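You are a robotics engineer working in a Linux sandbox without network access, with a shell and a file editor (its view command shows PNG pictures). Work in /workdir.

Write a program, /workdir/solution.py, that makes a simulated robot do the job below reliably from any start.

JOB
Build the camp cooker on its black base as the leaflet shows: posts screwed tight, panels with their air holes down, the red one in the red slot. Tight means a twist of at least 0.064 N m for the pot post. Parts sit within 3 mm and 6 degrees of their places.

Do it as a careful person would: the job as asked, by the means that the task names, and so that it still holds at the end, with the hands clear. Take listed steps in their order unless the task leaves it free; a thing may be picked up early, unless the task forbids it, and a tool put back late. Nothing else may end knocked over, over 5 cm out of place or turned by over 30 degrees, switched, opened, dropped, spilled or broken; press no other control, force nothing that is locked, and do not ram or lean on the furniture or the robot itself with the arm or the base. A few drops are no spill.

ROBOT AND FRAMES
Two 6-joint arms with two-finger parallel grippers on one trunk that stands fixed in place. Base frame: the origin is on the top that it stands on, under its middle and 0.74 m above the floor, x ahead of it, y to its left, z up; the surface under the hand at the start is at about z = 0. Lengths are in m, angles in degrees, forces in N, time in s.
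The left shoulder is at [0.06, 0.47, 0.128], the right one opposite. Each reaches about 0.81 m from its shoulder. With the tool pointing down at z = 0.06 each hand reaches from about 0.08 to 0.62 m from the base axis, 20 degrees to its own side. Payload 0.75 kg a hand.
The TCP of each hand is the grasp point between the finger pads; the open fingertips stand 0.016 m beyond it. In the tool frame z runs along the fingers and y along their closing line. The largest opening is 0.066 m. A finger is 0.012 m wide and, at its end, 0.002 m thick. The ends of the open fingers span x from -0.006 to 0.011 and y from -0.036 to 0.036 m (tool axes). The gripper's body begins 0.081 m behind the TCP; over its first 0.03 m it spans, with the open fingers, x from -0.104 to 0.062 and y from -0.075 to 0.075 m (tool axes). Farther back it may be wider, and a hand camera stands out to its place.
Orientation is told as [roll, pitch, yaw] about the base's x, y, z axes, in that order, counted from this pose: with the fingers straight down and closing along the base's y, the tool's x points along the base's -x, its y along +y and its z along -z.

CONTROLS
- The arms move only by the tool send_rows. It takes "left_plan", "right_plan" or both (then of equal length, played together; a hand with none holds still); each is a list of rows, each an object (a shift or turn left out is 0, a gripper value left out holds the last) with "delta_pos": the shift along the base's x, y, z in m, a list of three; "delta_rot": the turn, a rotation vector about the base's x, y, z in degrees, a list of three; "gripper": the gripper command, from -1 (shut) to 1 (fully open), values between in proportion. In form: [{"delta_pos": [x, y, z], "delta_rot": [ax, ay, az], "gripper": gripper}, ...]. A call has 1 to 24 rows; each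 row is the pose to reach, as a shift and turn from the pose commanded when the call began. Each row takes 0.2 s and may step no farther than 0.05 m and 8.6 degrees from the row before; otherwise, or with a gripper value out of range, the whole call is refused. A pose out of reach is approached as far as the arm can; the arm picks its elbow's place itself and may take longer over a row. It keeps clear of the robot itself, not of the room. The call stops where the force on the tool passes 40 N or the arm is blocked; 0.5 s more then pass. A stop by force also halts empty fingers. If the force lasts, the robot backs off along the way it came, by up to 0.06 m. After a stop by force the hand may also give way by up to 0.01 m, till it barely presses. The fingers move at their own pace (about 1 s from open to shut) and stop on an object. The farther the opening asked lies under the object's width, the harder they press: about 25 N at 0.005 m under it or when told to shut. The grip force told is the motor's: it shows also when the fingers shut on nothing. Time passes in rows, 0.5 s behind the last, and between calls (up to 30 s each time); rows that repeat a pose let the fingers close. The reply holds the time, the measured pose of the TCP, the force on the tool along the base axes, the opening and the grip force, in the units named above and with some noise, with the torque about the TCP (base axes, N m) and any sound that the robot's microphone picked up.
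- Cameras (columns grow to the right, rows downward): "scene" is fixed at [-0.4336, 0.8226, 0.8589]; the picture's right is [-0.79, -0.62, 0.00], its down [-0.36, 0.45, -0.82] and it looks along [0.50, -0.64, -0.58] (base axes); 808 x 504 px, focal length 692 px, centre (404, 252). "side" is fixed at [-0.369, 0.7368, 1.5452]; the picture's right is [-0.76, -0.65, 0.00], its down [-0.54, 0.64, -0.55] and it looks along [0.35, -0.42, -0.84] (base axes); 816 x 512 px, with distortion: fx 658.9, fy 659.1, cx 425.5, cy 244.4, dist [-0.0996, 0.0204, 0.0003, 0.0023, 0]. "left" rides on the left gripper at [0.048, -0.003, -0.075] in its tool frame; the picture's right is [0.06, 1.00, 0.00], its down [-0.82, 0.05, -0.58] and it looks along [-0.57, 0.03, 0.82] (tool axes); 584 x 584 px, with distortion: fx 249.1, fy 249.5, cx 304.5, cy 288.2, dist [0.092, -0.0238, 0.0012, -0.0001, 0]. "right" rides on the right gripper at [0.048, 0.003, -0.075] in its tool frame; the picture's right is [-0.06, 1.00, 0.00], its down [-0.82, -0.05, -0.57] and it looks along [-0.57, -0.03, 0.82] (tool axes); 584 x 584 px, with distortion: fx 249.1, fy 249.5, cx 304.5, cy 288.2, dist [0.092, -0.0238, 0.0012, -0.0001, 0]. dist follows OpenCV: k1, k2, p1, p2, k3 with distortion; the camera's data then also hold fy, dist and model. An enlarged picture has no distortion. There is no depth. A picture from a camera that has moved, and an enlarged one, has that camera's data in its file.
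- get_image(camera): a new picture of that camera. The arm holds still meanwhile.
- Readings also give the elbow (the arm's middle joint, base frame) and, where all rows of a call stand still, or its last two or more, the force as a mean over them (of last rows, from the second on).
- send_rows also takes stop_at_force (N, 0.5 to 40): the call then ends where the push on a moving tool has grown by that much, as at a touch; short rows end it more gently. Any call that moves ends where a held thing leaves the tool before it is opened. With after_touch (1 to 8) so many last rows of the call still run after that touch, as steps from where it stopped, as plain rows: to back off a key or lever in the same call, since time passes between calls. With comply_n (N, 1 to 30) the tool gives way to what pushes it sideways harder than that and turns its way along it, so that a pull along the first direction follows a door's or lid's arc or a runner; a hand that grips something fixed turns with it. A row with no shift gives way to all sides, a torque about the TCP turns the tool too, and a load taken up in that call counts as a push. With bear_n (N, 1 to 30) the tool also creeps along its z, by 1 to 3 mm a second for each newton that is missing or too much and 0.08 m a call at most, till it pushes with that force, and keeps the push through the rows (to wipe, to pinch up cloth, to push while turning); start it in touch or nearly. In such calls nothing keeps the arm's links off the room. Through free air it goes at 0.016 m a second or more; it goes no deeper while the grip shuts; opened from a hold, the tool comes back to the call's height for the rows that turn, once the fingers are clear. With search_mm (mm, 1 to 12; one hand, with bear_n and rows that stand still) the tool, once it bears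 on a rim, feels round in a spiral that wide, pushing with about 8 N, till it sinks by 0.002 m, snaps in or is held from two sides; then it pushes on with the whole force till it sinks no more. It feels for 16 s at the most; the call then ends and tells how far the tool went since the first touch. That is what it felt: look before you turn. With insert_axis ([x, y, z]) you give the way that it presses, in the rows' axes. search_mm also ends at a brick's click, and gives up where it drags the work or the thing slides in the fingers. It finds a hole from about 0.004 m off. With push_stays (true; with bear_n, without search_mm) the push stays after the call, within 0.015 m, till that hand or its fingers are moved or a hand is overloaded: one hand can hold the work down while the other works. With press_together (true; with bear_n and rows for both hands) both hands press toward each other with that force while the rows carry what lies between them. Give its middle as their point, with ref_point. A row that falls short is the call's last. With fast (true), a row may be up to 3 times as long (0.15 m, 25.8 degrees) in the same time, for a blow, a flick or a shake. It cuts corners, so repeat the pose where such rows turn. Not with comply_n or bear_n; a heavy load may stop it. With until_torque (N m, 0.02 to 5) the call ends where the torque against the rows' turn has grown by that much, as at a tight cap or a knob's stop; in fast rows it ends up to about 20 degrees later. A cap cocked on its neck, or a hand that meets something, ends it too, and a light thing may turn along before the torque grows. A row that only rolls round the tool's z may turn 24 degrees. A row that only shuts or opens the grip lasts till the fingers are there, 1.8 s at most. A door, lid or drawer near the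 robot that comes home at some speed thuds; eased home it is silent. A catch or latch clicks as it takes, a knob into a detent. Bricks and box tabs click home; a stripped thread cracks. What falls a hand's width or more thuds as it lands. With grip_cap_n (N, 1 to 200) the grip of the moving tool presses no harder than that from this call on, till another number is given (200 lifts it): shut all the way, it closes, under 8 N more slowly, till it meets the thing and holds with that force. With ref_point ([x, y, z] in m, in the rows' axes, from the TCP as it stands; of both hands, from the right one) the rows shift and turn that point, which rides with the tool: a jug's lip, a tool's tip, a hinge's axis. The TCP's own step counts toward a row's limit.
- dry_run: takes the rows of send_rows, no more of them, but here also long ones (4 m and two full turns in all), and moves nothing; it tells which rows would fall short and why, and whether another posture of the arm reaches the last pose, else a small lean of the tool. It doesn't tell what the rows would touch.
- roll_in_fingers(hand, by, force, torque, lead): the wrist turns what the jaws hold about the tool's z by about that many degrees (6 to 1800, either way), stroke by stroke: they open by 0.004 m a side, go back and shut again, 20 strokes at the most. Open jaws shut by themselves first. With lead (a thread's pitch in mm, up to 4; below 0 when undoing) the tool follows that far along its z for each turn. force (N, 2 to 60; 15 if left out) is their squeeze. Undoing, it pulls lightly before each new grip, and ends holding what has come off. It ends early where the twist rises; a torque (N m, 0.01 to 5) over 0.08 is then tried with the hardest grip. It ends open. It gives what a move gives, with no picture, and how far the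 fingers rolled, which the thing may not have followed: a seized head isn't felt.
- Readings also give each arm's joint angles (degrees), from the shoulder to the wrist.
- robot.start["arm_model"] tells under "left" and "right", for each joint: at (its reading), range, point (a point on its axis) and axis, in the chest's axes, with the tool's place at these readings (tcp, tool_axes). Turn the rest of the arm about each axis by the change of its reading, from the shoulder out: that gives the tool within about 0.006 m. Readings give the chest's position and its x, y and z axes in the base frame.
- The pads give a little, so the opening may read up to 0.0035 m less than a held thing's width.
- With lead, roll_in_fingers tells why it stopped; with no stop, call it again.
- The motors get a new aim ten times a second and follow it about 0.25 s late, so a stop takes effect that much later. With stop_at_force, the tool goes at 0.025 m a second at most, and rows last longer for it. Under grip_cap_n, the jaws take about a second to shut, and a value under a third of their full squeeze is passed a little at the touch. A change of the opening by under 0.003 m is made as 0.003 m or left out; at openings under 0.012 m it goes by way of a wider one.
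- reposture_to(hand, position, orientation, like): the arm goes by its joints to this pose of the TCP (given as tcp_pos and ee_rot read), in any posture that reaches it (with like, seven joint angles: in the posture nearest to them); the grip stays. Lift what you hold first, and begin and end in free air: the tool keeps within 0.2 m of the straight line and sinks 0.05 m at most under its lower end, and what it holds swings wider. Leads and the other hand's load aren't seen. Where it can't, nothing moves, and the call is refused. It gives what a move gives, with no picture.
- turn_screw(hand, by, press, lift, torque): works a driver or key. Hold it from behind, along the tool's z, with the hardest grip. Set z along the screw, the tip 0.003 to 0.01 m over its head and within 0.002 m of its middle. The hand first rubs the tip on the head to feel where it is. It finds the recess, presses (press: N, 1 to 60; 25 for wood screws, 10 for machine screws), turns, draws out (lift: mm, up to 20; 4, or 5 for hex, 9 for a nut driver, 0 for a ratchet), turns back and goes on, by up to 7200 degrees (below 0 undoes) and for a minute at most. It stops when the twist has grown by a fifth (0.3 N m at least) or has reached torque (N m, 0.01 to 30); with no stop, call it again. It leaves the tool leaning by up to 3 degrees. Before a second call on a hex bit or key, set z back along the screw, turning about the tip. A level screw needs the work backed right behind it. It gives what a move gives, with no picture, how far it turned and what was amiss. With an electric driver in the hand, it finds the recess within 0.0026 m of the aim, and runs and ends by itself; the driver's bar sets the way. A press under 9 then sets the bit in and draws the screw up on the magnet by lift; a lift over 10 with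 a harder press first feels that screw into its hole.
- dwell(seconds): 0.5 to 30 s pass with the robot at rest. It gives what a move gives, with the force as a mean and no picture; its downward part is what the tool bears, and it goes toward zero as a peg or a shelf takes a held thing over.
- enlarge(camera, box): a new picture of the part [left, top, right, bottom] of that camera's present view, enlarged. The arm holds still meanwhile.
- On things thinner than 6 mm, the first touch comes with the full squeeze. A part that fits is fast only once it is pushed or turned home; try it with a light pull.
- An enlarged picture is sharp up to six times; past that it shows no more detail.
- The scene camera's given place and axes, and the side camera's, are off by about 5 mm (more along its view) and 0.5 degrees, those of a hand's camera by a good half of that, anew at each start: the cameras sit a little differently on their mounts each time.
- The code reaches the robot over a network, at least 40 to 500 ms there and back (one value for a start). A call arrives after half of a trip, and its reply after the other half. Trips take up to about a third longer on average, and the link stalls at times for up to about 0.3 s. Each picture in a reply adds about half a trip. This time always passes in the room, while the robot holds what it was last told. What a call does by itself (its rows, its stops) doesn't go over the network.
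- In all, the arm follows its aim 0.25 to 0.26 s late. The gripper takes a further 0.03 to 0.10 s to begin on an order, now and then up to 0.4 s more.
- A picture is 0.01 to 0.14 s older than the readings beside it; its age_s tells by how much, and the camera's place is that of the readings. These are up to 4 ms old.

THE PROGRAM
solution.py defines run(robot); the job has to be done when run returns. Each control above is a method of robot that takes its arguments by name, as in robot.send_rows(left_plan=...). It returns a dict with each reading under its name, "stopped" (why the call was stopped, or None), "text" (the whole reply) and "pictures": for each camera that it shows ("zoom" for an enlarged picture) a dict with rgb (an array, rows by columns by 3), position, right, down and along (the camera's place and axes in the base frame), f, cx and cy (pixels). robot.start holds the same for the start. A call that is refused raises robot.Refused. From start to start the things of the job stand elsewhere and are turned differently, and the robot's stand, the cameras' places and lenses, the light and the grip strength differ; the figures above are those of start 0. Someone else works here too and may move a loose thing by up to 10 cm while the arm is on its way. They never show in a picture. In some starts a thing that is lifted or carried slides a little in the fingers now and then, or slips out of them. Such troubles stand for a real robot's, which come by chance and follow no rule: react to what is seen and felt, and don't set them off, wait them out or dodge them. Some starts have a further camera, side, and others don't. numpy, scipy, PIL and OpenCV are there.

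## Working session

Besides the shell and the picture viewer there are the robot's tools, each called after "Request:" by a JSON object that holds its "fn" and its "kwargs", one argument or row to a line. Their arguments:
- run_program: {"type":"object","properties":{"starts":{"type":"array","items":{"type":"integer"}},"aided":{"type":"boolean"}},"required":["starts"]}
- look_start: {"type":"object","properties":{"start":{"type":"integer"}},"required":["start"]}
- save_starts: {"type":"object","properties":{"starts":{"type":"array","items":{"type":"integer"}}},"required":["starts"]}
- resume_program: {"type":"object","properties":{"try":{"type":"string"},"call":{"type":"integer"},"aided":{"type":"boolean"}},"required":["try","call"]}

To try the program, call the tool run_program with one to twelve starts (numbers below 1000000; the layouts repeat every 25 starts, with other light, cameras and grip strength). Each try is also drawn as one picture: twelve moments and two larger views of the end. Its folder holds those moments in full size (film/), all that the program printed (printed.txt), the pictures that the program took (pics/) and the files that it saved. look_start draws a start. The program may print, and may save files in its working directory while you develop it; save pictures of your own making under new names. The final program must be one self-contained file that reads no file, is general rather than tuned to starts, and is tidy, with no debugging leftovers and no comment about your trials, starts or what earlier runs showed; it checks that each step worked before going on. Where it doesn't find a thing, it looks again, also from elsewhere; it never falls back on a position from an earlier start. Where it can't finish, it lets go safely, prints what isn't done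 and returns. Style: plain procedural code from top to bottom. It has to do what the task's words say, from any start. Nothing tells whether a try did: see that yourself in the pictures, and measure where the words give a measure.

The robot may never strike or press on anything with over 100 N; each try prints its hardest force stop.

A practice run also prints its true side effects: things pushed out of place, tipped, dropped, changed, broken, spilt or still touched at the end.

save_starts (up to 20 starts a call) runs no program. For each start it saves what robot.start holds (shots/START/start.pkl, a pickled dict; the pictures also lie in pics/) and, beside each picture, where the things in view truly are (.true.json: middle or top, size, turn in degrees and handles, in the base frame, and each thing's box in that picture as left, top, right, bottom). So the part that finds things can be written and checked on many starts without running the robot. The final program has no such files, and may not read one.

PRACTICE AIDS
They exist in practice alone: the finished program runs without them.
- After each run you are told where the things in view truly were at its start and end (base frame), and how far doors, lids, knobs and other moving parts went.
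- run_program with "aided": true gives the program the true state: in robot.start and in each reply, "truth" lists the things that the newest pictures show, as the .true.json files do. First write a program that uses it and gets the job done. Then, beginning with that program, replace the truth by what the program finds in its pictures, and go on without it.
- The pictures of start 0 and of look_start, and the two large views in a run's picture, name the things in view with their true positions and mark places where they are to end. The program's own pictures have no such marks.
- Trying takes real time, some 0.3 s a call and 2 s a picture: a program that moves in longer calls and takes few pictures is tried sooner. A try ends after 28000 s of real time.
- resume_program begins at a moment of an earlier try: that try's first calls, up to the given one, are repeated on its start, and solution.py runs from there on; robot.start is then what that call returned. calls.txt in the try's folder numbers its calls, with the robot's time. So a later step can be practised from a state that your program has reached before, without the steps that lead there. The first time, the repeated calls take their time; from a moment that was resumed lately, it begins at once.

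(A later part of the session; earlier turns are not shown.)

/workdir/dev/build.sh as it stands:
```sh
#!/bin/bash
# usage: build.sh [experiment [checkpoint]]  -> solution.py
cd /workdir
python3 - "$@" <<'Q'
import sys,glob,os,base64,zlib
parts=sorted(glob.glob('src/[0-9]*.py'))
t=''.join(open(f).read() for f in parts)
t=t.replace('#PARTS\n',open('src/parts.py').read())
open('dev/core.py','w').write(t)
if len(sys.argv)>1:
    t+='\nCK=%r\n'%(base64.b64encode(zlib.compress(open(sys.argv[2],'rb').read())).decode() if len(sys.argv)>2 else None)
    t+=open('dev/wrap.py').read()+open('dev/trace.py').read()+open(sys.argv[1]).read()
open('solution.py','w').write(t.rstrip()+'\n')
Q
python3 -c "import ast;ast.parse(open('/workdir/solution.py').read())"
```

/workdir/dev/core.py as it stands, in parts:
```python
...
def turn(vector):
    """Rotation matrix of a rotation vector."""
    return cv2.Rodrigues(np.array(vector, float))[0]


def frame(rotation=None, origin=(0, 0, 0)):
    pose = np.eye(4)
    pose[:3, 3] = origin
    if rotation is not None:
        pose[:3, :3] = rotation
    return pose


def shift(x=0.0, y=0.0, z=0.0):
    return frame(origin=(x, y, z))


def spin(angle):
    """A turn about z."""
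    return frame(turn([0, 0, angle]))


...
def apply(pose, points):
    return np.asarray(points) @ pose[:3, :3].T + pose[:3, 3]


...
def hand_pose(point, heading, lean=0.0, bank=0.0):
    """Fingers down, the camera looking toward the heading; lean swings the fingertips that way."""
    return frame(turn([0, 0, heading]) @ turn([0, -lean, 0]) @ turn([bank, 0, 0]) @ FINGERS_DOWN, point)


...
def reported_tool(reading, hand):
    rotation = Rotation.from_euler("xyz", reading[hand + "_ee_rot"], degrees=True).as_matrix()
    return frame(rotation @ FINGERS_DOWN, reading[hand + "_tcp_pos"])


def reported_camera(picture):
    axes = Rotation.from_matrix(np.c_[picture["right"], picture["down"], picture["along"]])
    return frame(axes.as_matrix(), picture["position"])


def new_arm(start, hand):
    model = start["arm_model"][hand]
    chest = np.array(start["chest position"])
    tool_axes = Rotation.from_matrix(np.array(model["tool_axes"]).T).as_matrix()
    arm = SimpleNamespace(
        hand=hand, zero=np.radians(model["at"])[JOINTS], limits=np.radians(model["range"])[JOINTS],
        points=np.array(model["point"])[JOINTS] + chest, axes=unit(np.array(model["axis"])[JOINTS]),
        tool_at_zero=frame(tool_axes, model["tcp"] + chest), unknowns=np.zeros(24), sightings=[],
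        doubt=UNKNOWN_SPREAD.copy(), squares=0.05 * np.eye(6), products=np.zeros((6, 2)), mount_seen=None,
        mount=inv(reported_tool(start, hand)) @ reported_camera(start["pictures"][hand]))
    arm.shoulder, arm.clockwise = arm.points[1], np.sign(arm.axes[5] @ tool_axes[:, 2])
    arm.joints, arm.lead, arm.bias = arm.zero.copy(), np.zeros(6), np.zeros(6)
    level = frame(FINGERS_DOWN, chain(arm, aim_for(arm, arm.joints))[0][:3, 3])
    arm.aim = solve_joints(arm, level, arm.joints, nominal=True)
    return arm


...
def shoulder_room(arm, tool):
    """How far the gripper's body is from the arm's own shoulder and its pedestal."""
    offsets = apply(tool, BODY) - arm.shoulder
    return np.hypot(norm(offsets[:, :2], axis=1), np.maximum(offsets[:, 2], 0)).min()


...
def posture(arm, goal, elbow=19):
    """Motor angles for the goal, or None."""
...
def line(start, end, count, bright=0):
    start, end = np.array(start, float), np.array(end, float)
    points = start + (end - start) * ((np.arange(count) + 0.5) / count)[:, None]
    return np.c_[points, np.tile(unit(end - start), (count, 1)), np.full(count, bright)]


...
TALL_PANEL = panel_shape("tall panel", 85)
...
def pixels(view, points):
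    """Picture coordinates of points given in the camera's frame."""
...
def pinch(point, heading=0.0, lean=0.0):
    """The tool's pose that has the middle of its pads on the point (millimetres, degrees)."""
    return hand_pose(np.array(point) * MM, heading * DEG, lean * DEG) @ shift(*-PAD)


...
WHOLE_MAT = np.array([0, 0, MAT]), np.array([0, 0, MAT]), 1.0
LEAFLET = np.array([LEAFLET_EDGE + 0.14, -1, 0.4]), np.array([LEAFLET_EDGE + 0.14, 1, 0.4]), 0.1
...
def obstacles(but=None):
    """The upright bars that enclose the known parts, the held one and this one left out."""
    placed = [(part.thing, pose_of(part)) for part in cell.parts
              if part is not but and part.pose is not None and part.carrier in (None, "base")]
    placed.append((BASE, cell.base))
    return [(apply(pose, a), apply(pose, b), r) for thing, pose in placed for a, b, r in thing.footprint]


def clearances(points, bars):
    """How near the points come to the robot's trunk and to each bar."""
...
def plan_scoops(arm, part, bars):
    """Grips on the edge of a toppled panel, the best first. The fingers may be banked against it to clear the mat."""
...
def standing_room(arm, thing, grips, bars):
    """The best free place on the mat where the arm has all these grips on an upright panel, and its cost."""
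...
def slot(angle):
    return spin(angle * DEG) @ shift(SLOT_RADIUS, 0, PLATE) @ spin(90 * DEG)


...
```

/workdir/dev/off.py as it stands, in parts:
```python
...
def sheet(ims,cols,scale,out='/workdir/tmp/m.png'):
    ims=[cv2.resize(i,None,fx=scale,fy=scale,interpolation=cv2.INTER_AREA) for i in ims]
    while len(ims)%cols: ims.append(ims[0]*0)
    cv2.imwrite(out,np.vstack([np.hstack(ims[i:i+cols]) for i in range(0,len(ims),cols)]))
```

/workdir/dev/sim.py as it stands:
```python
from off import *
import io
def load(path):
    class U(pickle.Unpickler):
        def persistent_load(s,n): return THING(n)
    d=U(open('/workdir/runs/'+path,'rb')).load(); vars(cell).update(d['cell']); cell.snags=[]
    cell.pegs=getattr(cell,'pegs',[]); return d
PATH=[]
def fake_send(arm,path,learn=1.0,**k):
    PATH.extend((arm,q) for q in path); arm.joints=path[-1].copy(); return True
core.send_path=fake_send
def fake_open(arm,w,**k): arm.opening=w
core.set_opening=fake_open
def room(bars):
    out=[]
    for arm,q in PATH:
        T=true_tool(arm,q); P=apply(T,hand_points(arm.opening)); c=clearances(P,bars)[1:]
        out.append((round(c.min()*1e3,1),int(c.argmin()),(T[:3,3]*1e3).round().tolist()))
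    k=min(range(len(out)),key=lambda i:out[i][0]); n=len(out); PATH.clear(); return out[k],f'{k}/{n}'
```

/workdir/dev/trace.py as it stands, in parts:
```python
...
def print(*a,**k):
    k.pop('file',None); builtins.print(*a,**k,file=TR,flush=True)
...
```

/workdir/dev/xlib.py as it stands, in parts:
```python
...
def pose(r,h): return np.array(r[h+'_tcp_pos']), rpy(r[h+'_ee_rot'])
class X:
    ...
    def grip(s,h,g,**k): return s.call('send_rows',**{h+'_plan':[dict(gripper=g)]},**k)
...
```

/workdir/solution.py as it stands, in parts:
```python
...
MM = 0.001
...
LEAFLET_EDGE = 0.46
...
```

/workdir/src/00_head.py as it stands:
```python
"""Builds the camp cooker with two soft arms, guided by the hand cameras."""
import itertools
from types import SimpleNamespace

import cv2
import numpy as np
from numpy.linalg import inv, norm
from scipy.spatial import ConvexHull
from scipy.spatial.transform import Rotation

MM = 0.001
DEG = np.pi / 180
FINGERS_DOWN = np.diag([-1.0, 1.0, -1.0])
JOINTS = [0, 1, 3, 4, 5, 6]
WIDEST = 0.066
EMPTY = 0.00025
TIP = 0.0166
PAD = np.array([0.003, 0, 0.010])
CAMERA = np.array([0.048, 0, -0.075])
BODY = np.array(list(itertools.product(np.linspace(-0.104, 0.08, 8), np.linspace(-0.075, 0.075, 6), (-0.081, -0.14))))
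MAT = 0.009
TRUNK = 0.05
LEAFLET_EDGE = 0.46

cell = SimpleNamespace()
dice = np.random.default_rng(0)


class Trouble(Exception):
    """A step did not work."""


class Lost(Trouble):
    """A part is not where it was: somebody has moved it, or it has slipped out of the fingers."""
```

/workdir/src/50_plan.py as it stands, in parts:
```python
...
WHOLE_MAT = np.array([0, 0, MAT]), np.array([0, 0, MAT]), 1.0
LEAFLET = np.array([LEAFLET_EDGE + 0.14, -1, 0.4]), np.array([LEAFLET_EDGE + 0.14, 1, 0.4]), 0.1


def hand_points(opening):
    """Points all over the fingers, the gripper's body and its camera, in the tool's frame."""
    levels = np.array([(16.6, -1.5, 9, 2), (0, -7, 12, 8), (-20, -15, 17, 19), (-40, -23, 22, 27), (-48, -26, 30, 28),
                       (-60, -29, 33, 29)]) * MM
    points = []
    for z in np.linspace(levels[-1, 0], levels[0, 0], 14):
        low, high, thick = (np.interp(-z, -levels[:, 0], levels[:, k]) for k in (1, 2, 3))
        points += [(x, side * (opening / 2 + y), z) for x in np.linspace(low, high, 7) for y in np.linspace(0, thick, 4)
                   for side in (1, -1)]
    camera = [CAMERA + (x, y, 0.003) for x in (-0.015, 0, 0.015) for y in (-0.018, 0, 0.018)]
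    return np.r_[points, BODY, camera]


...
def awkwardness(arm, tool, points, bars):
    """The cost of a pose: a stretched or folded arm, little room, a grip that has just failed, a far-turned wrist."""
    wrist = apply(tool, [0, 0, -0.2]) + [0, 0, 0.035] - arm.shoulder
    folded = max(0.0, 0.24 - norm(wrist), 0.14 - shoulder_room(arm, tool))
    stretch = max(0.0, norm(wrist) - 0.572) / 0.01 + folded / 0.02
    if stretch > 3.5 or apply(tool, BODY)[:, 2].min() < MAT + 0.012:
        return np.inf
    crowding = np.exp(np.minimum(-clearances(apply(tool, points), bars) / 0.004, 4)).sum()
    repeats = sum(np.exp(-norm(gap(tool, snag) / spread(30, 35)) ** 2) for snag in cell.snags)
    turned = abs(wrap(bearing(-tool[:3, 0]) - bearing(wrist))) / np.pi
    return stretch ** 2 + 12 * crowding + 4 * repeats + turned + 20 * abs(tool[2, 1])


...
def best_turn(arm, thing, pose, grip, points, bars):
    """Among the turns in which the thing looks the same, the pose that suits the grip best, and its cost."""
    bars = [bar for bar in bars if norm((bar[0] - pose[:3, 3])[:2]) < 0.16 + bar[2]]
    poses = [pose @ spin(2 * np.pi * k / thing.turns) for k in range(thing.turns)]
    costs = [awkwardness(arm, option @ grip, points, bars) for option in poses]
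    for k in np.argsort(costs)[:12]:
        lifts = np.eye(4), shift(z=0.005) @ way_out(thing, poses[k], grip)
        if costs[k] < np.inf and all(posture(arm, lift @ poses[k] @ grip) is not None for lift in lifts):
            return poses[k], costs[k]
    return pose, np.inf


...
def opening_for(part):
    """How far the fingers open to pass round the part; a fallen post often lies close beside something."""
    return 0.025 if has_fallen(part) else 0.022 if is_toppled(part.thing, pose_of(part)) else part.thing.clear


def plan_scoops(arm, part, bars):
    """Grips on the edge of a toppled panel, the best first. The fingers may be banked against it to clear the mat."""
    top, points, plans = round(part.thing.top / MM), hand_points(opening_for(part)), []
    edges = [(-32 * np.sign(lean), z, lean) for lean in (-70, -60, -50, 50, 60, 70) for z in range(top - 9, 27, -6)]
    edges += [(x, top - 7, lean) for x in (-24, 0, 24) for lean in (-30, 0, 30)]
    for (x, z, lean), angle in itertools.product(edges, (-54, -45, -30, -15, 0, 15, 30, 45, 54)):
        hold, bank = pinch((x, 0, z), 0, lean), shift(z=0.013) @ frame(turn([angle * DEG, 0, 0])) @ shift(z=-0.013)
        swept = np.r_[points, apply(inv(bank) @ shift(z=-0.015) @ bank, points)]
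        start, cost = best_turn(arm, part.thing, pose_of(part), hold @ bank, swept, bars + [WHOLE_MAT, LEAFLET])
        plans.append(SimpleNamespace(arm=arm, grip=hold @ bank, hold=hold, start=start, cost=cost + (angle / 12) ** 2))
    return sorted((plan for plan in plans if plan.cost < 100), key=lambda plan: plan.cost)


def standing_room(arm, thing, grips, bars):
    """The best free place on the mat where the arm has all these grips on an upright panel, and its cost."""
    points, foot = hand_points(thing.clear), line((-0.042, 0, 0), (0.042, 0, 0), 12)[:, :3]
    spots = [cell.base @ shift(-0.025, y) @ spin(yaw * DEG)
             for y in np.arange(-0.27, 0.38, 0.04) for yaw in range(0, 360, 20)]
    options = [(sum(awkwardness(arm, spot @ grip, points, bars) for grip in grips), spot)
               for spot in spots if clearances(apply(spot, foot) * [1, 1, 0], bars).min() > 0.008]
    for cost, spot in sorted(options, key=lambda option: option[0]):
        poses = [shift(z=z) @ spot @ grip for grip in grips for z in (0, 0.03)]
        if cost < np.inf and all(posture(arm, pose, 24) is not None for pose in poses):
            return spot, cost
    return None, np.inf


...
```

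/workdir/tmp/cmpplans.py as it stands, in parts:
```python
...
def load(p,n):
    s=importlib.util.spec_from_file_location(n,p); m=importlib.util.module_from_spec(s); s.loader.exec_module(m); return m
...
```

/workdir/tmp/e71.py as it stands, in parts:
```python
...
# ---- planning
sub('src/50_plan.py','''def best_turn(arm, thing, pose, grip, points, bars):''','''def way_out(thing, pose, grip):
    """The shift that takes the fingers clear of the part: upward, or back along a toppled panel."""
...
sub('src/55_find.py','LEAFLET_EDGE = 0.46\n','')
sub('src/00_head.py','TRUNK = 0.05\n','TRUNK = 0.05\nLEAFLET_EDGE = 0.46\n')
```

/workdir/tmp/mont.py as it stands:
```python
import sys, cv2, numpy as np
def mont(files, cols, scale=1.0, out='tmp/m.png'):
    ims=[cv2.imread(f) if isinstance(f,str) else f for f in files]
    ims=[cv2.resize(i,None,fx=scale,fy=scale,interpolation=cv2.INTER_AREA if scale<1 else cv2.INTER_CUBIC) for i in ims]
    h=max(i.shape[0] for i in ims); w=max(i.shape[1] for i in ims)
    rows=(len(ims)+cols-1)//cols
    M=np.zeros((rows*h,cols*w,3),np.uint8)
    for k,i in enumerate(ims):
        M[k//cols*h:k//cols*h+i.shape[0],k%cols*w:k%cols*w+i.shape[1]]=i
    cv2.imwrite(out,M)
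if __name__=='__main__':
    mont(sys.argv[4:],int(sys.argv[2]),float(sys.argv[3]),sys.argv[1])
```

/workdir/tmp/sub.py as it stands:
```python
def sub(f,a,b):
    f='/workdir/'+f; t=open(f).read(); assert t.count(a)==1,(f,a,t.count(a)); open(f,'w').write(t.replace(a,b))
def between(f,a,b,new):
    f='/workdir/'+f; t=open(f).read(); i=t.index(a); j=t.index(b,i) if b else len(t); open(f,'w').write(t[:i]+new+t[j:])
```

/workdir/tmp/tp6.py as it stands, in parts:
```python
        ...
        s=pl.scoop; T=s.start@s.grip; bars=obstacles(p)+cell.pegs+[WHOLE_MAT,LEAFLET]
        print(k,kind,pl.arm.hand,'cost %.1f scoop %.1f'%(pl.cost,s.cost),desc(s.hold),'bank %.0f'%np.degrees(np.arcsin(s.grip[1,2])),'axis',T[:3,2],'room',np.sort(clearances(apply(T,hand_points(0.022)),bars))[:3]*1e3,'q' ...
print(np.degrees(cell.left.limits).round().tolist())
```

```bash
cd /workdir/tmp && cat > e72.py <<'E'
from sub import *
sub('src/50_plan.py','< 0.16 + bar[2]]','< 0.25 + bar[2]]')
sub('src/50_plan.py','''LEAFLET = np.array([LEAFLET_EDGE + 0.14, -1, 0.4]), np.array([LEAFLET_EDGE + 0.14, 1, 0.4]), 0.1''','''LEAFLET = np.array([LEAFLET_EDGE + 2.04, 0, 0.4]), np.array([LEAFLET_EDGE + 2.04, 0, 0.4]), 2.0''')
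sub('src/50_plan.py','''    top, points, plans = round(part.thing.top / MM), hand_points(opening_for(part)), []
''','''    top, plans = round(part.thing.top / MM), []
    points = np.concatenate([hand_points(share * opening_for(part)) for share in (1, 0.6, 0.2)])
''')
sub('src/50_plan.py','(angle / 12) ** 2','(angle / 8) ** 2')
sub('src/50_plan.py','plan.cost < 100','plan.cost < 130')
E
python3 e72.py && cd .. && dev/build.sh && cp keep/clean_059.py solution.py && python3 tmp/tp6.py 042_start307/ck_14.pkl 041_start304/ck_14.pkl; cat tmp/cmpplans.py; grep -n "leaflet" -i shots/0/pics/*scene*.true.json | head -3; python3 - <<'E'
import json,glob
for f in sorted(glob.glob('/workdir/shots/*/pics/*scene*.true.json'))[:6]:
    d=json.load(open(f)); T=d if isinstance(d,list) else d.get('things',d)
    print([ (t['name'],t.get('centre'),t.get('size'),t.get('tilt')) for t in T if not any(k in t['name'] for k in('panel','post','pot','lid','pan','stove','cover','ring','base'))])
E
```

```text
0 lean+ right cost 42.6 scoop 38.8 (-32 34 lean 60) bank 45 axis [ 0.6   0.42 -0.68] room [10.78 10.82 14.97] q [ 73.  58.  42. -41.  46.  47.] spot -150.0 1 (0 77 lean 0) 2s
0 lean-red right cost 20.9 scoop 17.8 (-24 78 lean 0) bank -15 axis [-0.01  0.54 -0.84] room [13.56 15.06 15.35] q [55. 43. 59. 22. 52. 40.] spot -190.0 41 (0 77 lean 0) 2s
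1 lean+ left cost 27.3 scoop 21.5 (-32 34 lean 50) bank 30 axis [ 0.66  0.13 -0.74] room [ 7.27 11.96 19.02] q [ 60.  11. 125. -60.  45. 134.] spot 130.0 -19 (0 77 lean 30) 9s
1 flat- left cost 97.3 scoop 92.1 (-24 78 lean -30) bank 54 axis [ 0.25  0.53 -0.81] room [-1.12  2.36  7.62] q [  57.   49.   58.  -29.   92. -144.] spot 210.0 -59 (0 77 lean 30) 15s
2 lean+ left cost 23.5 scoop 20.4 (-32 40 lean 50) bank 15 axis [ 0.74 -0.1  -0.66] room [ 1.57 16.93 18.41] q [ 51.  -0. 144. -96.  30. 162.] spot 130.0 -19 (0 77 lean 30) 8s
2 flat- left cost 98.0 scoop 94.8 (-32 64 lean 70) bank -45 axis [ 0.64  0.29 -0.71] room [1.17 4.44 4.52] q [ 65.  24. 108. -53.  60.  34.] spot 130.0 -19 (0 77 lean 30) 9s
3 lean+ left cost 26.1 scoop 21.3 (-32 34 lean 50) bank 30 axis [ 0.66  0.13 -0.74] room [ 7.57 11.96 19.02] q [ 49.   0. 140. -69.  37. 136.] spot 130.0 -19 (0 77 lean 0) 8s
3 flat- left cost 95.7 scoop 90.8 (-32 64 lean 70) bank -45 axis [ 0.64  0.29 -0.71] room [1.17 4.52 4.52] q [ 62.  19. 118. -57.  55.  37.] spot 130.0 -19 (0 77 lean 0) 8s
4 flat- left cost 87.2 scoop 83.9 (-32 64 lean 70) bank -45 axis [ 0.64  0.29 -0.71] room [1.17 4.52 4.52] q [ 59.  14. 127. -61.  51.  39.] spot 130.0 -19 (0 77 lean 0) 9s
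4 flat+ None 3s 0
0 lean+ None 1s 194
0 lean-red right cost 26.4 scoop 23.3 (-32 76 lean 60) bank -15 axis [ 0.84  0.19 -0.52] room [ 8.78  9.69 14.4 ] q [ 78.  58.  43. -62.  61. 134.] spot -150.0 20 (0 77 lean 0) 2s
1 lean+ left cost 30.2 scoop 26.5 (32 40 lean -50) bank -30 axis [ 0.66  0.12 -0.74] room [ 3.58 13.49 13.49] q [ 54.   5. 133. -68.  41. -43.] spot 250.0 -140 (0 77 lean 20) 10s
1 flat- None 9s 0
2 lean+ left cost 30.4 scoop 27.8 (0 78 lean 0) bank 15 axis [ 0.   -0.31 -0.95] room [ 2.79  7.23 28.41] q [ 13.   6. 113.  19.  59.   6.] spot 290.0 -40 (0 77 lean 20) 10s
2 flat- None 5s 1
3 lean+ left cost 29.7 scoop 25.7 (-32 34 lean 50) bank 30 axis [ 0.66  0.12 -0.74] room [ 4.   11.96 12.35] q [ 40.  -4. 146. -79.  31. 137.] spot 170.0 -20 (0 77 lean 0) 6s
3 flat- None 5s 2
4 flat- left cost 118.8 scoop 115.3 (-32 64 lean 70) bank -54 axis [ 0.54  0.23 -0.81] room [2.74 4.65 4.65] q [ 48.   6. 132. -57.  42.  26.] spot 130.0 -20 (0 77 lean 0) 7s
4 flat+ left cost 98.9 scoop 95.5 (-32 28 lean 50) bank 54 axis [ 0.48 -0.46 -0.75] room [-2.1   5.09  5.09] q [ -7.  -1. 148.  81.  31. -22.] spot 130.0 -20 (0 77 lean 0) 4s
[[-175.0, 175.0], [-104.0, 70.0], [2.0, 178.0], [-175.0, 175.0], [-105.0, 126.0], [-175.0, 175.0]]
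import sys,importlib.util,pickle,json,numpy as np
def load(p,n):
    s=importlib.util.spec_from_file_location(n,p); m=importlib.util.module_from_spec(s); s.loader.exec_module(m); return m
def chain(m,k):
    from types import SimpleNamespace as NS
    cell=m.cell; D=m.DEG
    N={'pot post':m.POST,'priming pan':m.PAN,'red can stove':m.STOVE,'copper filler cover':m.COVER,'pot ring':m.RING,'tall windscreen panel':m.TALL_PANEL,'low windscreen panel':m.RED_PANEL,'blue brew pot':m.POT,'blue brew lid':m.LID}
    st=pickle.load(open(f'/workdir/shots/{k}/start.pkl','rb')); cell.left,cell.right=cell.arms=[m.new_arm(st,h) for h in('left','right')]
    T={}
    for f in ('scene','side','left','right'):
        try: J=json.load(open(f'/workdir/shots/{k}/pics/000_{f}.true.json'))
        except FileNotFoundError: continue
        for t in J['things']: T[(t['name'],tuple(t['centre']))]=t
    cell.parts=[]; cell.snags=[]
    for t in T.values():
        c=t['centre']
        if t['name']=='cooker base': cell.base=m.shift(c[0],c[1],m.MAT)
        elif t['name'] in N:
            th=N[t['name']]; P=m.shift(c[0],c[1],c[2]-t['size'][2]/2)@m.spin((t['yaw']+(90 if th is m.RING else 180 if th is m.POT else 0))*D)
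            if th is m.POT: P=P@m.shift(0.0145)
            cell.parts.append(NS(thing=th,pose=P,carrier=None,seat=None))
    tips=[m.apply(p.pose,[0,0,.01]) for p in cell.parts if p.thing is m.POST]; cell.pegs=[(t,t,.003) for t in tips]
    out=[]
    def d(pl):
        if pl is None: return None
        A,B=pl.start@pl.grip,cell.base@pl.seat@pl.grip
        return (pl.arm.hand,round(m.bearing(-A[:3,0])/D),round(180-m.tilt_of(A)/D),round(m.bearing(-B[:3,0])/D),tuple(np.round(m.apply(pl.grip,m.PAD)*1e3).astype(int).tolist()),round(np.degrees(np.arcsin(B[2,1])))),round(float(pl.cost),1)
    for s in m.STEPS:
        if s[1] is m.fit_part:
            th,seat=s[2:]; c=[p for p in cell.parts if p.thing is th and p.carrier is None]
            if not c: continue
            part=min(c,key=lambda p:np.linalg.norm((p.pose-cell.base)[:2,3])); out.append((s[0],d(m.plan_move(part,seat)))); part.pose,part.carrier,part.seat=seat,'base',seat
            if th.turns==2: out.append(('wedge '+s[0],d(m.plan_wedge(part,seat))))
    for part in cell.parts:
        if part.thing.turns==2 and part.seat is not None: out.append(('last wedge %d'%round(m.bearing(part.seat[:3,3])/D),d(m.plan_wedge(part,part.seat))))
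    return out
A=load('/workdir/keep/clean_045.py','a'); B=load('/workdir/dev/core.py','b')
for k in sys.argv[1:]:
    a,b=chain(A,k),chain(B,k)
    for x,y in zip(a,b):
        if (x[1] and x[1][0])!=(y[1] and y[1][0]): print(k,x[0],x[1],'->',y[1],flush=True)
    print(k,'done',len(a))
[]
[]
[]
[]
[]
[]
```

```bash
cd /workdir && cat tmp/body.py | head -30; cat > tmp/tp7.py <<'E'
import sys,time; sys.path.insert(0,'/workdir/dev')
from off import *
ims=[]
for k in (0,3,5):
    st=pickle.load(open(f'/workdir/shots/{k}/start.pkl','rb'))
    for cam in ('scene','side'):
        if cam not in st['pictures']: continue
        p=st['pictures'][cam]; v=SimpleNamespace(dist=p.get('dist'),fx=p['f'],fy=p.get('fy',p['f']),cx=p['cx']-.5,cy=p['cy']-.5); C=reported_camera(p)
        for hand in ('left','right'):
            T=reported_tool(st,hand); c=pixels(v,apply(inv(C)@T,[0,0,-0.08])).astype(int); h=75 if cam=='scene' else 50
            im=cv2.copyMakeBorder(p['rgb'][:,:,::-1],100,100,100,100,0)[c[1]+100-h:c[1]+100+h,c[0]+100-h:c[0]+100+h]; s=500/(2*h)
            im=(255*(cv2.resize(im,(500,500),interpolation=cv2.INTER_CUBIC)/255)**0.6).astype(np.uint8)
            B=np.array([(-.104,-.075,-.081),(.062,-.075,-.081),(.062,.075,-.081),(-.104,.075,-.081)])
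            u=((pixels(v,apply(inv(C)@T,B))-c+h+.5)*s).astype(np.int32); cv2.polylines(im,[u],True,(0,255,0),1); cv2.line(im,tuple(u[1]),tuple(u[2]),(0,0,255),1)
            ims.append(im)
sheet(ims[:8],4,0.9)
E
python3 tmp/tp7.py
```

```text
def survey_views(arm):
    side=np.sign(arm.shoulder[1]); out=[]
    for x,y in ((0.23,0.04),(0.39,0.22),(0.24,0.35)):
        c=np.array([x,y*side,MAT]); travel(arm,within_reach(arm,viewpoint(c,bearing(c-arm.shoulder),0.30,-20*DEG),c)); out.append(look(arm).id)
    return out
def body(robot):
    DEV.draw=False
    begin(robot); park(cell.left); calibrate_arm(cell.right); ids=survey_views(cell.right); park(cell.right); calibrate_arm(cell.left); ids+=survey_views(cell.left)
    for a in cell.arms: calib_report(a)
    DEV.extra=dict(ids=ids,T0=T0,base=cell.base); checkpoint('cal')
def run(robot): dev_run(robot,body)
```

View /workdir/tmp/m.png

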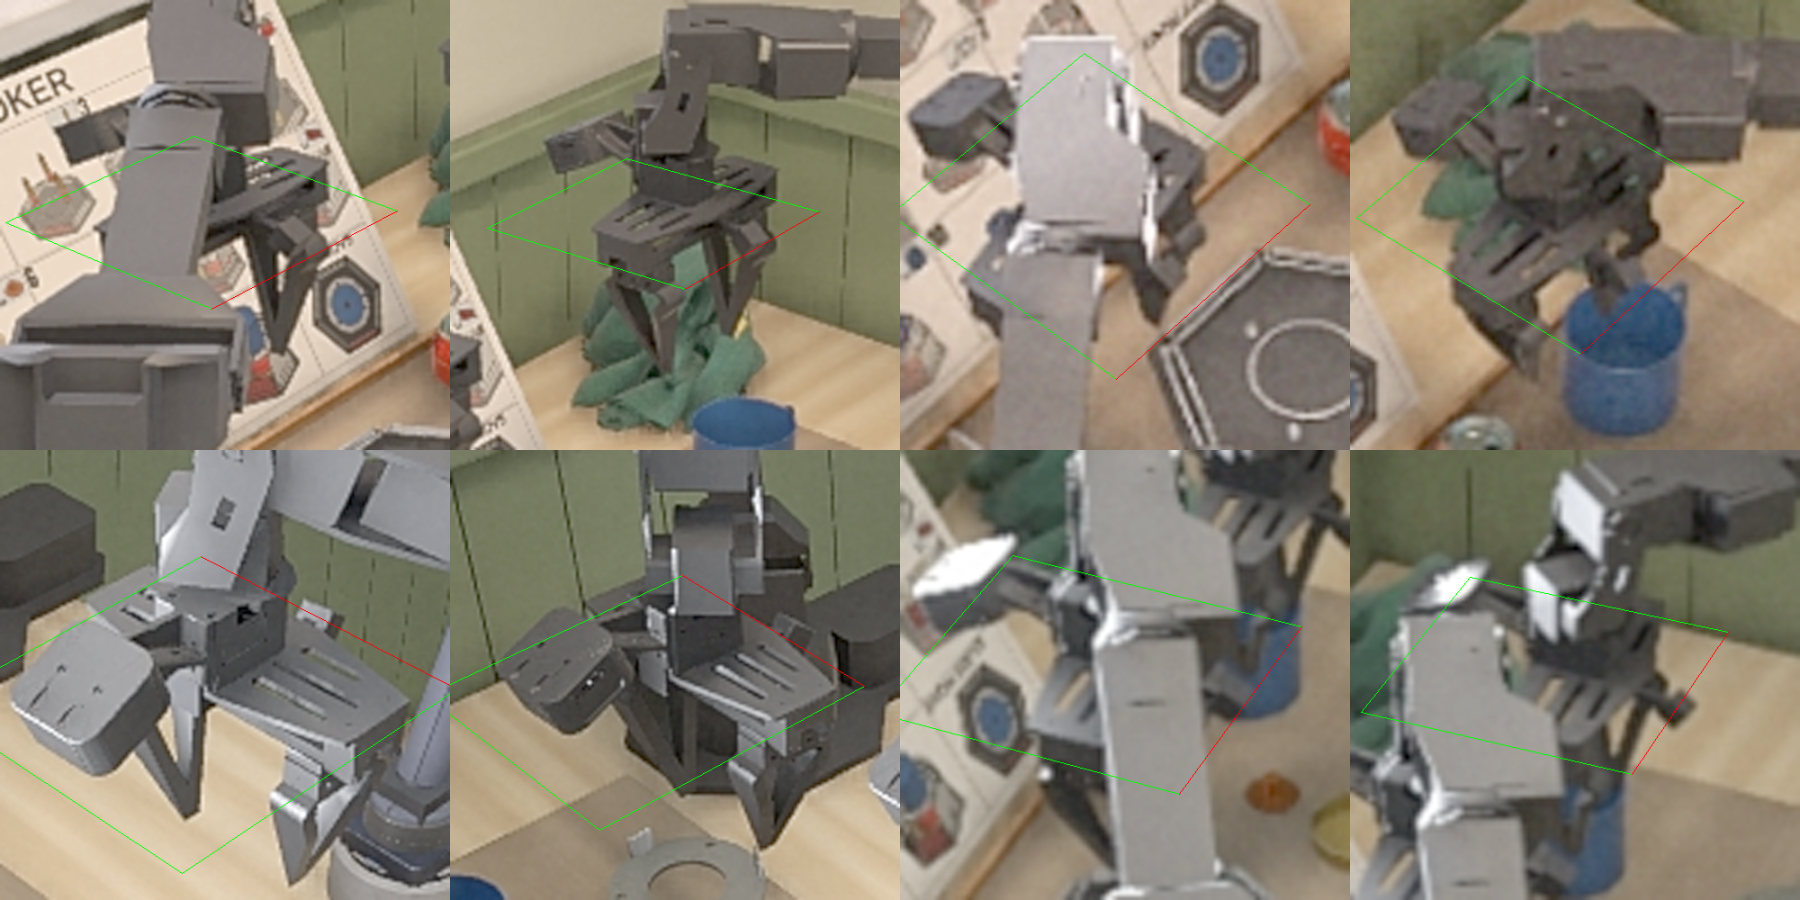

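```bash
cd /workdir && cat > tmp/tp8.py <<'E'
import sys,time; sys.path.insert(0,'/workdir/dev')
from sim import *
for ck in sys.argv[1:]:
    load(ck); print(ck,cell.left.shoulder*1e3,cell.base[:3,3]*1e3)
    for arm in cell.arms:
      for k in range(0,5):
        p=apply(cell.base,[0.03,0.2+0.045*k-0.06,0.02]); row=''
        for el in (45,55,65):
            for h in range(-120,121,15):
                best=None
                for roll in (90,-90):
                    T=hand_pose(p,h*DEG,(90-el)*DEG)@spin(roll*DEG)@shift(*-PAD)
                    wrist = apply(T, [0, 0, -0.2]) + [0, 0, 0.035] - arm.shoulder
                    s=max(0.0, norm(wrist) - 0.572) / 0.01+max(0.0, 0.24 - norm(wrist), 0.14 - shoulder_room(arm, T))/0.02
                    if posture(arm,T) is not None: best=min(best or 99,s+1e-6)
                row+='.' if best is None else str(min(9,int(best)))
            row+='  '
        print(arm.hand[0],k,row)
E
python3 tmp/tp8.py 042_start307/ck_14.pkl 041_start304/ck_14.pkl; python3 - <<'E'
import sys; sys.path.insert(0,'/workdir/dev')
from sim import *
import glob
for f in sorted(glob.glob('/workdir/runs/04[12]*/ck_14.pkl')):
    load(f[14:]); print(f[14:26],(cell.left.shoulder*1e3).round(),(cell.right.shoulder*1e3).round(),(cell.base[:2,3]*1e3).round())
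E
```

```text
042_start307/ck_14.pkl [ 60.1 470.  128.1] [324.59 -49.88   8.91]
l 0 0000..00000001...  0000..0000000012.  00000000000000000  
l 1 0000...000000001.  0000...0000000000  00000000000000000  
l 2 0000...0000000000  0000...0000000000  00000000000000000  
l 3 00000..0000000000  0000...0000000000  00000000000000000  
l 4 00000..0000000000  00000...000000000  00000000000000000  
r 0 ........1000..000  ........200000001  ........310000002  
r 1 .........1000000.  .........3100002.  ...........2223..  
r 2 ..........30001..  ............23...  .................  
r 3 .................  .................  .................  
r 4 .................  .................  .................  
041_start304/ck_14.pkl [ 60.1 470.  127.9] [321.96  -0.14   9.29]
l 0 0000...00000000..  0000...0000000000  00000000000000000  
l 1 0000...0000000000  0000...0000000000  00000000000000000  
l 2 00000..0000000000  00000..0000000000  00000000000000000  
l 3 00000..0000000000  00000...000000000  00000000000000000  
l 4 000001..000000000  00000...000000000  00000000000000000  
r 0 .........2000000.  ..........100002.  ...........3223..  
r 1 ...........1001..  ............33...  .................  
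r 2 .................  .................  .................  
r 3 .................  .................  .................  
r 4 .................  .................  .................  
041_start300 [ 60. 470. 128.] [  60. -470.  128.] [334. -54.]
041_start301 [ 60. 470. 128.] [  60. -470.  128.] [341. -50.]
041_start302 [ 60. 470. 128.] [  60. -470.  128.] [333. -51.]
041_start303 [ 60. 470. 128.] [  60. -470.  128.] [347. -52.]
041_start304 [ 60. 470. 128.] [  60. -470.  128.] [322.  -0.]
041_start306 [ 60. 470. 128.] [  60. -470.  128.] [338. -51.]
041_start318 [ 60. 470. 128.] [  60. -470.  128.] [341. -11.]
041_start319 [ 60. 470. 128.] [  60. -470.  128.] [341. -51.]
041_start321 [ 60. 470. 128.] [  60. -470.  128.] [331. -54.]
041_start323 [ 60. 470. 128.] [  60. -470.  128.] [338. -57.]
041_start324 [ 60. 470. 128.] [  60. -470.  128.] [339. -55.]
042_start307 [ 60. 470. 128.] [  60. -470.  128.] [325. -50.]
042_start308 [ 60. 470. 128.] [  60. -470.  128.] [332. -54.]
042_start309 [ 60. 470. 128.] [  60. -470.  128.] [330. -44.]
042_start310 [ 60. 470. 128.] [  60. -470.  128.] [332. -55.]
042_start311 [ 60. 470. 128.] [  60. -470.  128.] [331. -57.]
042_start313 [ 60. 470. 128.] [  60. -470.  128.] [326.   3.]
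042_start315 [ 60. 470. 128.] [  60. -470.  128.] [321. -51.]
042_start316 [ 60. 470. 128.] [  60. -470.  128.] [339. -52.]
042_start318 [ 60. 470. 128.] [  60. -470.  128.] [341. -11.]
042_start322 [ 60. 470. 128.] [  60. -470.  128.] [326.   1.]
```

```bash
cd /workdir/tmp && cat > e73.py <<'E'
from sub import *
sub('src/00_head.py','MAT = 0.009\n','''CROSS = np.array([(x, y, z) for x in range(-110, 71, 10) for y in range(-75, 76, 10) for z in (-79, -115, -150)
                  if abs(y) < 30 or (abs(x) < 35 and z > -120)]) * MM
MAT = 0.009
''')
sub('src/50_plan.py','def hand_points(opening):','def hand_points(opening, body=BODY):')
sub('src/50_plan.py','np.r_[points, BODY, camera]','np.r_[points, body, camera]')
sub('src/50_plan.py','apply(tool, BODY)[:, 2].min() < MAT + 0.012','apply(tool, points[points[:, 2] < -0.078])[:, 2].min() < MAT + 0.012')
sub('src/50_plan.py','hand_points(share * opening_for(part))','hand_points(share * opening_for(part), CROSS)')
sub('src/50_plan.py','points, foot = hand_points(thing.clear)','points, foot = hand_points(thing.clear, CROSS)')
sub('src/50_plan.py','(-70, -60, -50, 50, 60, 70)','(-85, -70, -55, 55, 70, 85)')
E
python3 e73.py && cd .. && dev/build.sh && cp keep/clean_059.py solution.py && sed -i 's/hand_points(0.022)/hand_points(0.022,CROSS)/' tmp/tp6.py && python3 tmp/tp6.py 042_start307/ck_14.pkl 041_start304/ck_14.pkl
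```

```text
0 lean+ right cost 43.9 scoop 40.1 (-32 46 lean 70) bank 45 axis [ 0.65  0.48 -0.59] room [ 4.46 16.69 22.23] q [ 74.  56.  48. -52.  39.  50.] spot -150.0 1 (0 77 lean 0) 2s
0 lean-red right cost 22.4 scoop 18.6 (-32 76 lean 70) bank -15 axis [ 0.91  0.09 -0.41] room [15.79 23.29 24.37] q [ 79.  51.  61. -74.  65. 147.] spot -150.0 1 (0 77 lean 0) 2s
1 lean+ left cost 21.9 scoop 16.3 (-32 34 lean 55) bank 15 axis [ 0.79 -0.07 -0.61] room [ 5.04 14.54 16.82] q [ 60.   9. 137. -92.  39. 166.] spot 170.0 -39 (0 77 lean 30) 5s
1 flat- left cost 90.2 scoop 84.3 (32 70 lean -55) bank 54 axis [ 0.45  0.37 -0.81] room [2.13 2.36 8.47] q [  64.   33.   88.  -36.   71. -150.] spot 330.0 -99 (0 77 lean 30) 13s
2 lean+ left cost 24.4 scoop 21.6 (-32 46 lean 55) bank 15 axis [ 0.79 -0.07 -0.61] room [ 0.98 24.61 26.88] q [ 54.   1. 145. -99.  36. 168.] spot 170.0 -39 (0 77 lean 30) 5s
2 flat- left cost 93.8 scoop 90.6 (-32 64 lean 70) bank -45 axis [ 0.64  0.29 -0.71] room [1.17 4.52 4.52] q [ 65.  24. 108. -53.  60.  34.] spot 170.0 -19 (0 77 lean 30) 10s
3 lean+ left cost 26.1 scoop 21.5 (-32 34 lean 55) bank 30 axis [ 0.71  0.17 -0.69] room [ 8.44 12.37 18.73] q [ 52.   2. 141. -75.  41. 146.] spot 170.0 -39 (0 77 lean 0) 5s
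3 flat- left cost 95.3 scoop 90.6 (-32 64 lean 70) bank -45 axis [ 0.64  0.29 -0.71] room [1.17 4.52 4.52] q [ 62.  19. 118. -57.  55.  37.] spot 170.0 -79 (0 77 lean 0) 11s
4 flat- left cost 87.0 scoop 83.9 (-32 64 lean 70) bank -45 axis [ 0.64  0.29 -0.71] room [1.17 4.52 4.52] q [ 59.  14. 127. -61.  51.  39.] spot 170.0 -79 (0 77 lean 0) 11s
4 flat+ None 2s 0
0 lean+ None 2s 180
0 lean-red right cost 27.0 scoop 24.0 (32 70 lean -55) bank 15 axis [ 0.79  0.24 -0.56] room [ 6.26  9.93 14.43] q [ 77.  57.  44. -58.  58. -50.] spot -270.0 60 (0 77 lean 0) 2s
1 lean+ left cost 30.2 scoop 26.9 (-32 46 lean 70) bank 30 axis [ 0.81  0.26 -0.52] room [ 3.9  16.59 16.59] q [ 62.  12. 134. -81.  58. 166.] spot 130.0 -20 (0 77 lean 20) 8s
1 flat- None 12s 10
2 lean+ left cost 29.1 scoop 25.9 (-32 40 lean 55) bank 30 axis [ 0.71  0.15 -0.69] room [ 3.78 12.24 12.24] q [ 50.   1. 141. -78.  40. 146.] spot 170.0 -20 (0 77 lean 20) 8s
2 flat- None 13s 13
3 lean+ left cost 28.7 scoop 24.7 (-32 34 lean 55) bank 30 axis [ 0.71  0.15 -0.69] room [ 5.6  12.37 12.75] q [ 43.  -3. 147. -86.  35. 149.] spot 170.0 -20 (0 77 lean 0) 7s
3 flat- None 15s 14
4 flat- left cost 112.3 scoop 108.8 (-32 64 lean 70) bank -45 axis [ 0.65  0.28 -0.71] room [1.56 4.52 4.52] q [ 53.   9. 135. -70.  47.  43.] spot 130.0 -20 (0 77 lean 0) 18s
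4 flat+ left cost 128.7 scoop 125.4 (-32 40 lean 55) bank -54 axis [-0.46 -0.47 -0.75] room [-3.75  6.5  20.14] q [ -4.  34.  89.  24.  90. 117.] spot 170.0 -20 (0 77 lean 0) 4s
[[-175.0, 175.0], [-104.0, 70.0], [2.0, 178.0], [-175.0, 175.0], [-105.0, 126.0], [-175.0, 175.0]]
```

```bash
cd /workdir && cat > tmp/tp9.py <<'E'
import sys,time; sys.path.insert(0,'/workdir/dev')
from sim import *
def flat(c,yaw,tilt): return shift(*c)@spin(yaw*DEG)@frame(turn([tilt*DEG,0,0]))@shift(z=-0.0425)
ANG=(-60,-120,0,60,120)
def desc(g): return '(%.0f %.0f lean %.0f)'%(*apply(g,PAD)[[0,2]]*1e3,np.degrees(np.arctan2(g[0,2],-g[2,2])))
for ck,k in (('042_start307/ck_14.pkl',3),('041_start304/ck_14.pkl',3)):
        d=load(ck); talls=sorted([p for p in cell.parts if p.thing is TALL_PANEL],key=lambda p:p.pose[1,3])
        rack=lambda j: cell.base@shift(0.065,0.2+0.045*j)
        for j in range(k): talls[j].pose=talls[j].seat=slot(ANG[j]); talls[j].carrier='base'
        for j in range(k+1): cell.pegs.append((*apply(rack(j),[(-0.037,0,0.012),(0.037,0,0.012)]),0.0055))
        p=talls[k]; p.pose=rack(k)@flat([-0.002,-0.043,0.013],3,90)
        bars=obstacles(p)+cell.pegs+[WHOLE_MAT,LEAFLET]
        for s in plan_scoops(cell.left,p,obstacles(p)+cell.pegs)[:8]:
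            T=s.start@s.grip; P=np.concatenate([hand_points(x*0.022,CROSS) for x in (1,.6,.2)]); bank=inv(s.hold)@s.grip; P=np.r_[P,apply(inv(bank) @ shift(z=-0.015) @ bank, P)]
            c=clearances(apply(T,P),bars)[1:]; o=np.argsort(c)[:4]
            print('%.0f'%s.cost,desc(s.hold),'bank %.0f'%np.degrees(np.arcsin(s.grip[1,2])),[('%.1f'%(c[i]*1e3),(bars[i][0]*1e3).round().astype(int).tolist()) for i in o],'%.0f'%standing_room(cell.left,TALL_PANEL,(s.hold,pinch((0,0,77),0,10)),bars[:-2])[1])
E
python3 tmp/tp9.py
```

```text
59 (-32 64 lean 85) bank -45 [('1.2', [0, 0, 9]), ('7.5', [347, 196, 21]), ('7.7', [346, 241, 21]), ('17.8', [168, 261, 19])] inf
59 (32 64 lean -85) bank 45 [('1.2', [0, 0, 9]), ('8.0', [346, 241, 21]), ('8.6', [347, 196, 21]), ('14.8', [168, 261, 19])] inf
61 (-32 70 lean 85) bank -45 [('1.2', [0, 0, 9]), ('3.2', [347, 196, 21]), ('13.1', [346, 241, 21]), ('21.8', [168, 261, 19])] inf
61 (32 64 lean -70) bank 45 [('1.2', [0, 0, 9]), ('5.6', [347, 196, 21]), ('6.3', [346, 241, 21]), ('35.0', [348, 151, 21])] inf
61 (32 70 lean -85) bank 45 [('1.2', [0, 0, 9]), ('3.4', [347, 196, 21]), ('12.5', [346, 241, 21]), ('17.4', [168, 261, 19])] inf
62 (32 58 lean -85) bank 45 [('1.2', [0, 0, 9]), ('3.3', [346, 241, 21]), ('13.6', [347, 196, 21]), ('14.8', [168, 261, 19])] inf
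62 (-32 64 lean 70) bank -45 [('1.2', [0, 0, 9]), ('4.4', [347, 196, 21]), ('5.6', [346, 241, 21]), ('25.6', [352, 105, 54])] 0
62 (-32 58 lean 85) bank -45 [('1.2', [0, 0, 9]), ('2.5', [346, 241, 21]), ('12.4', [347, 196, 21]), ('14.8', [168, 261, 19])] inf
63 (-32 64 lean 85) bank -45 [('1.6', [0, 0, 9]), ('4.2', [344, 286, 21]), ('7.5', [349, 245, 21]), ('7.7', [349, 290, 21])] inf
63 (32 64 lean -85) bank 45 [('1.6', [0, 0, 9]), ('4.1', [344, 286, 21]), ('8.0', [349, 290, 21]), ('8.6', [349, 245, 21])] inf
64 (32 70 lean -85) bank 45 [('1.6', [0, 0, 9]), ('3.4', [349, 245, 21]), ('6.0', [346, 241, 21]), ('8.8', [344, 286, 21])] inf
64 (-32 70 lean 85) bank -45 [('1.6', [0, 0, 9]), ('3.2', [349, 245, 21]), ('5.1', [346, 241, 21]), ('9.6', [344, 286, 21])] inf
67 (-32 28 lean 85) bank -45 [('1.6', [0, 0, 9]), ('1.9', [349, 290, 21]), ('3.6', [344, 286, 21]), ('15.0', [209, 343, 19])] inf
67 (32 28 lean -85) bank 45 [('1.6', [0, 0, 9]), ('1.8', [349, 290, 21]), ('4.3', [344, 286, 21]), ('15.0', [209, 343, 19])] inf
67 (32 64 lean -70) bank 45 [('1.6', [0, 0, 9]), ('3.6', [344, 286, 21]), ('5.6', [349, 245, 21]), ('6.3', [349, 290, 21])] inf
70 (-32 64 lean 70) bank -45 [('1.6', [0, 0, 9]), ('2.9', [344, 286, 21]), ('4.4', [349, 245, 21]), ('5.0', [346, 241, 21])] 1
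```

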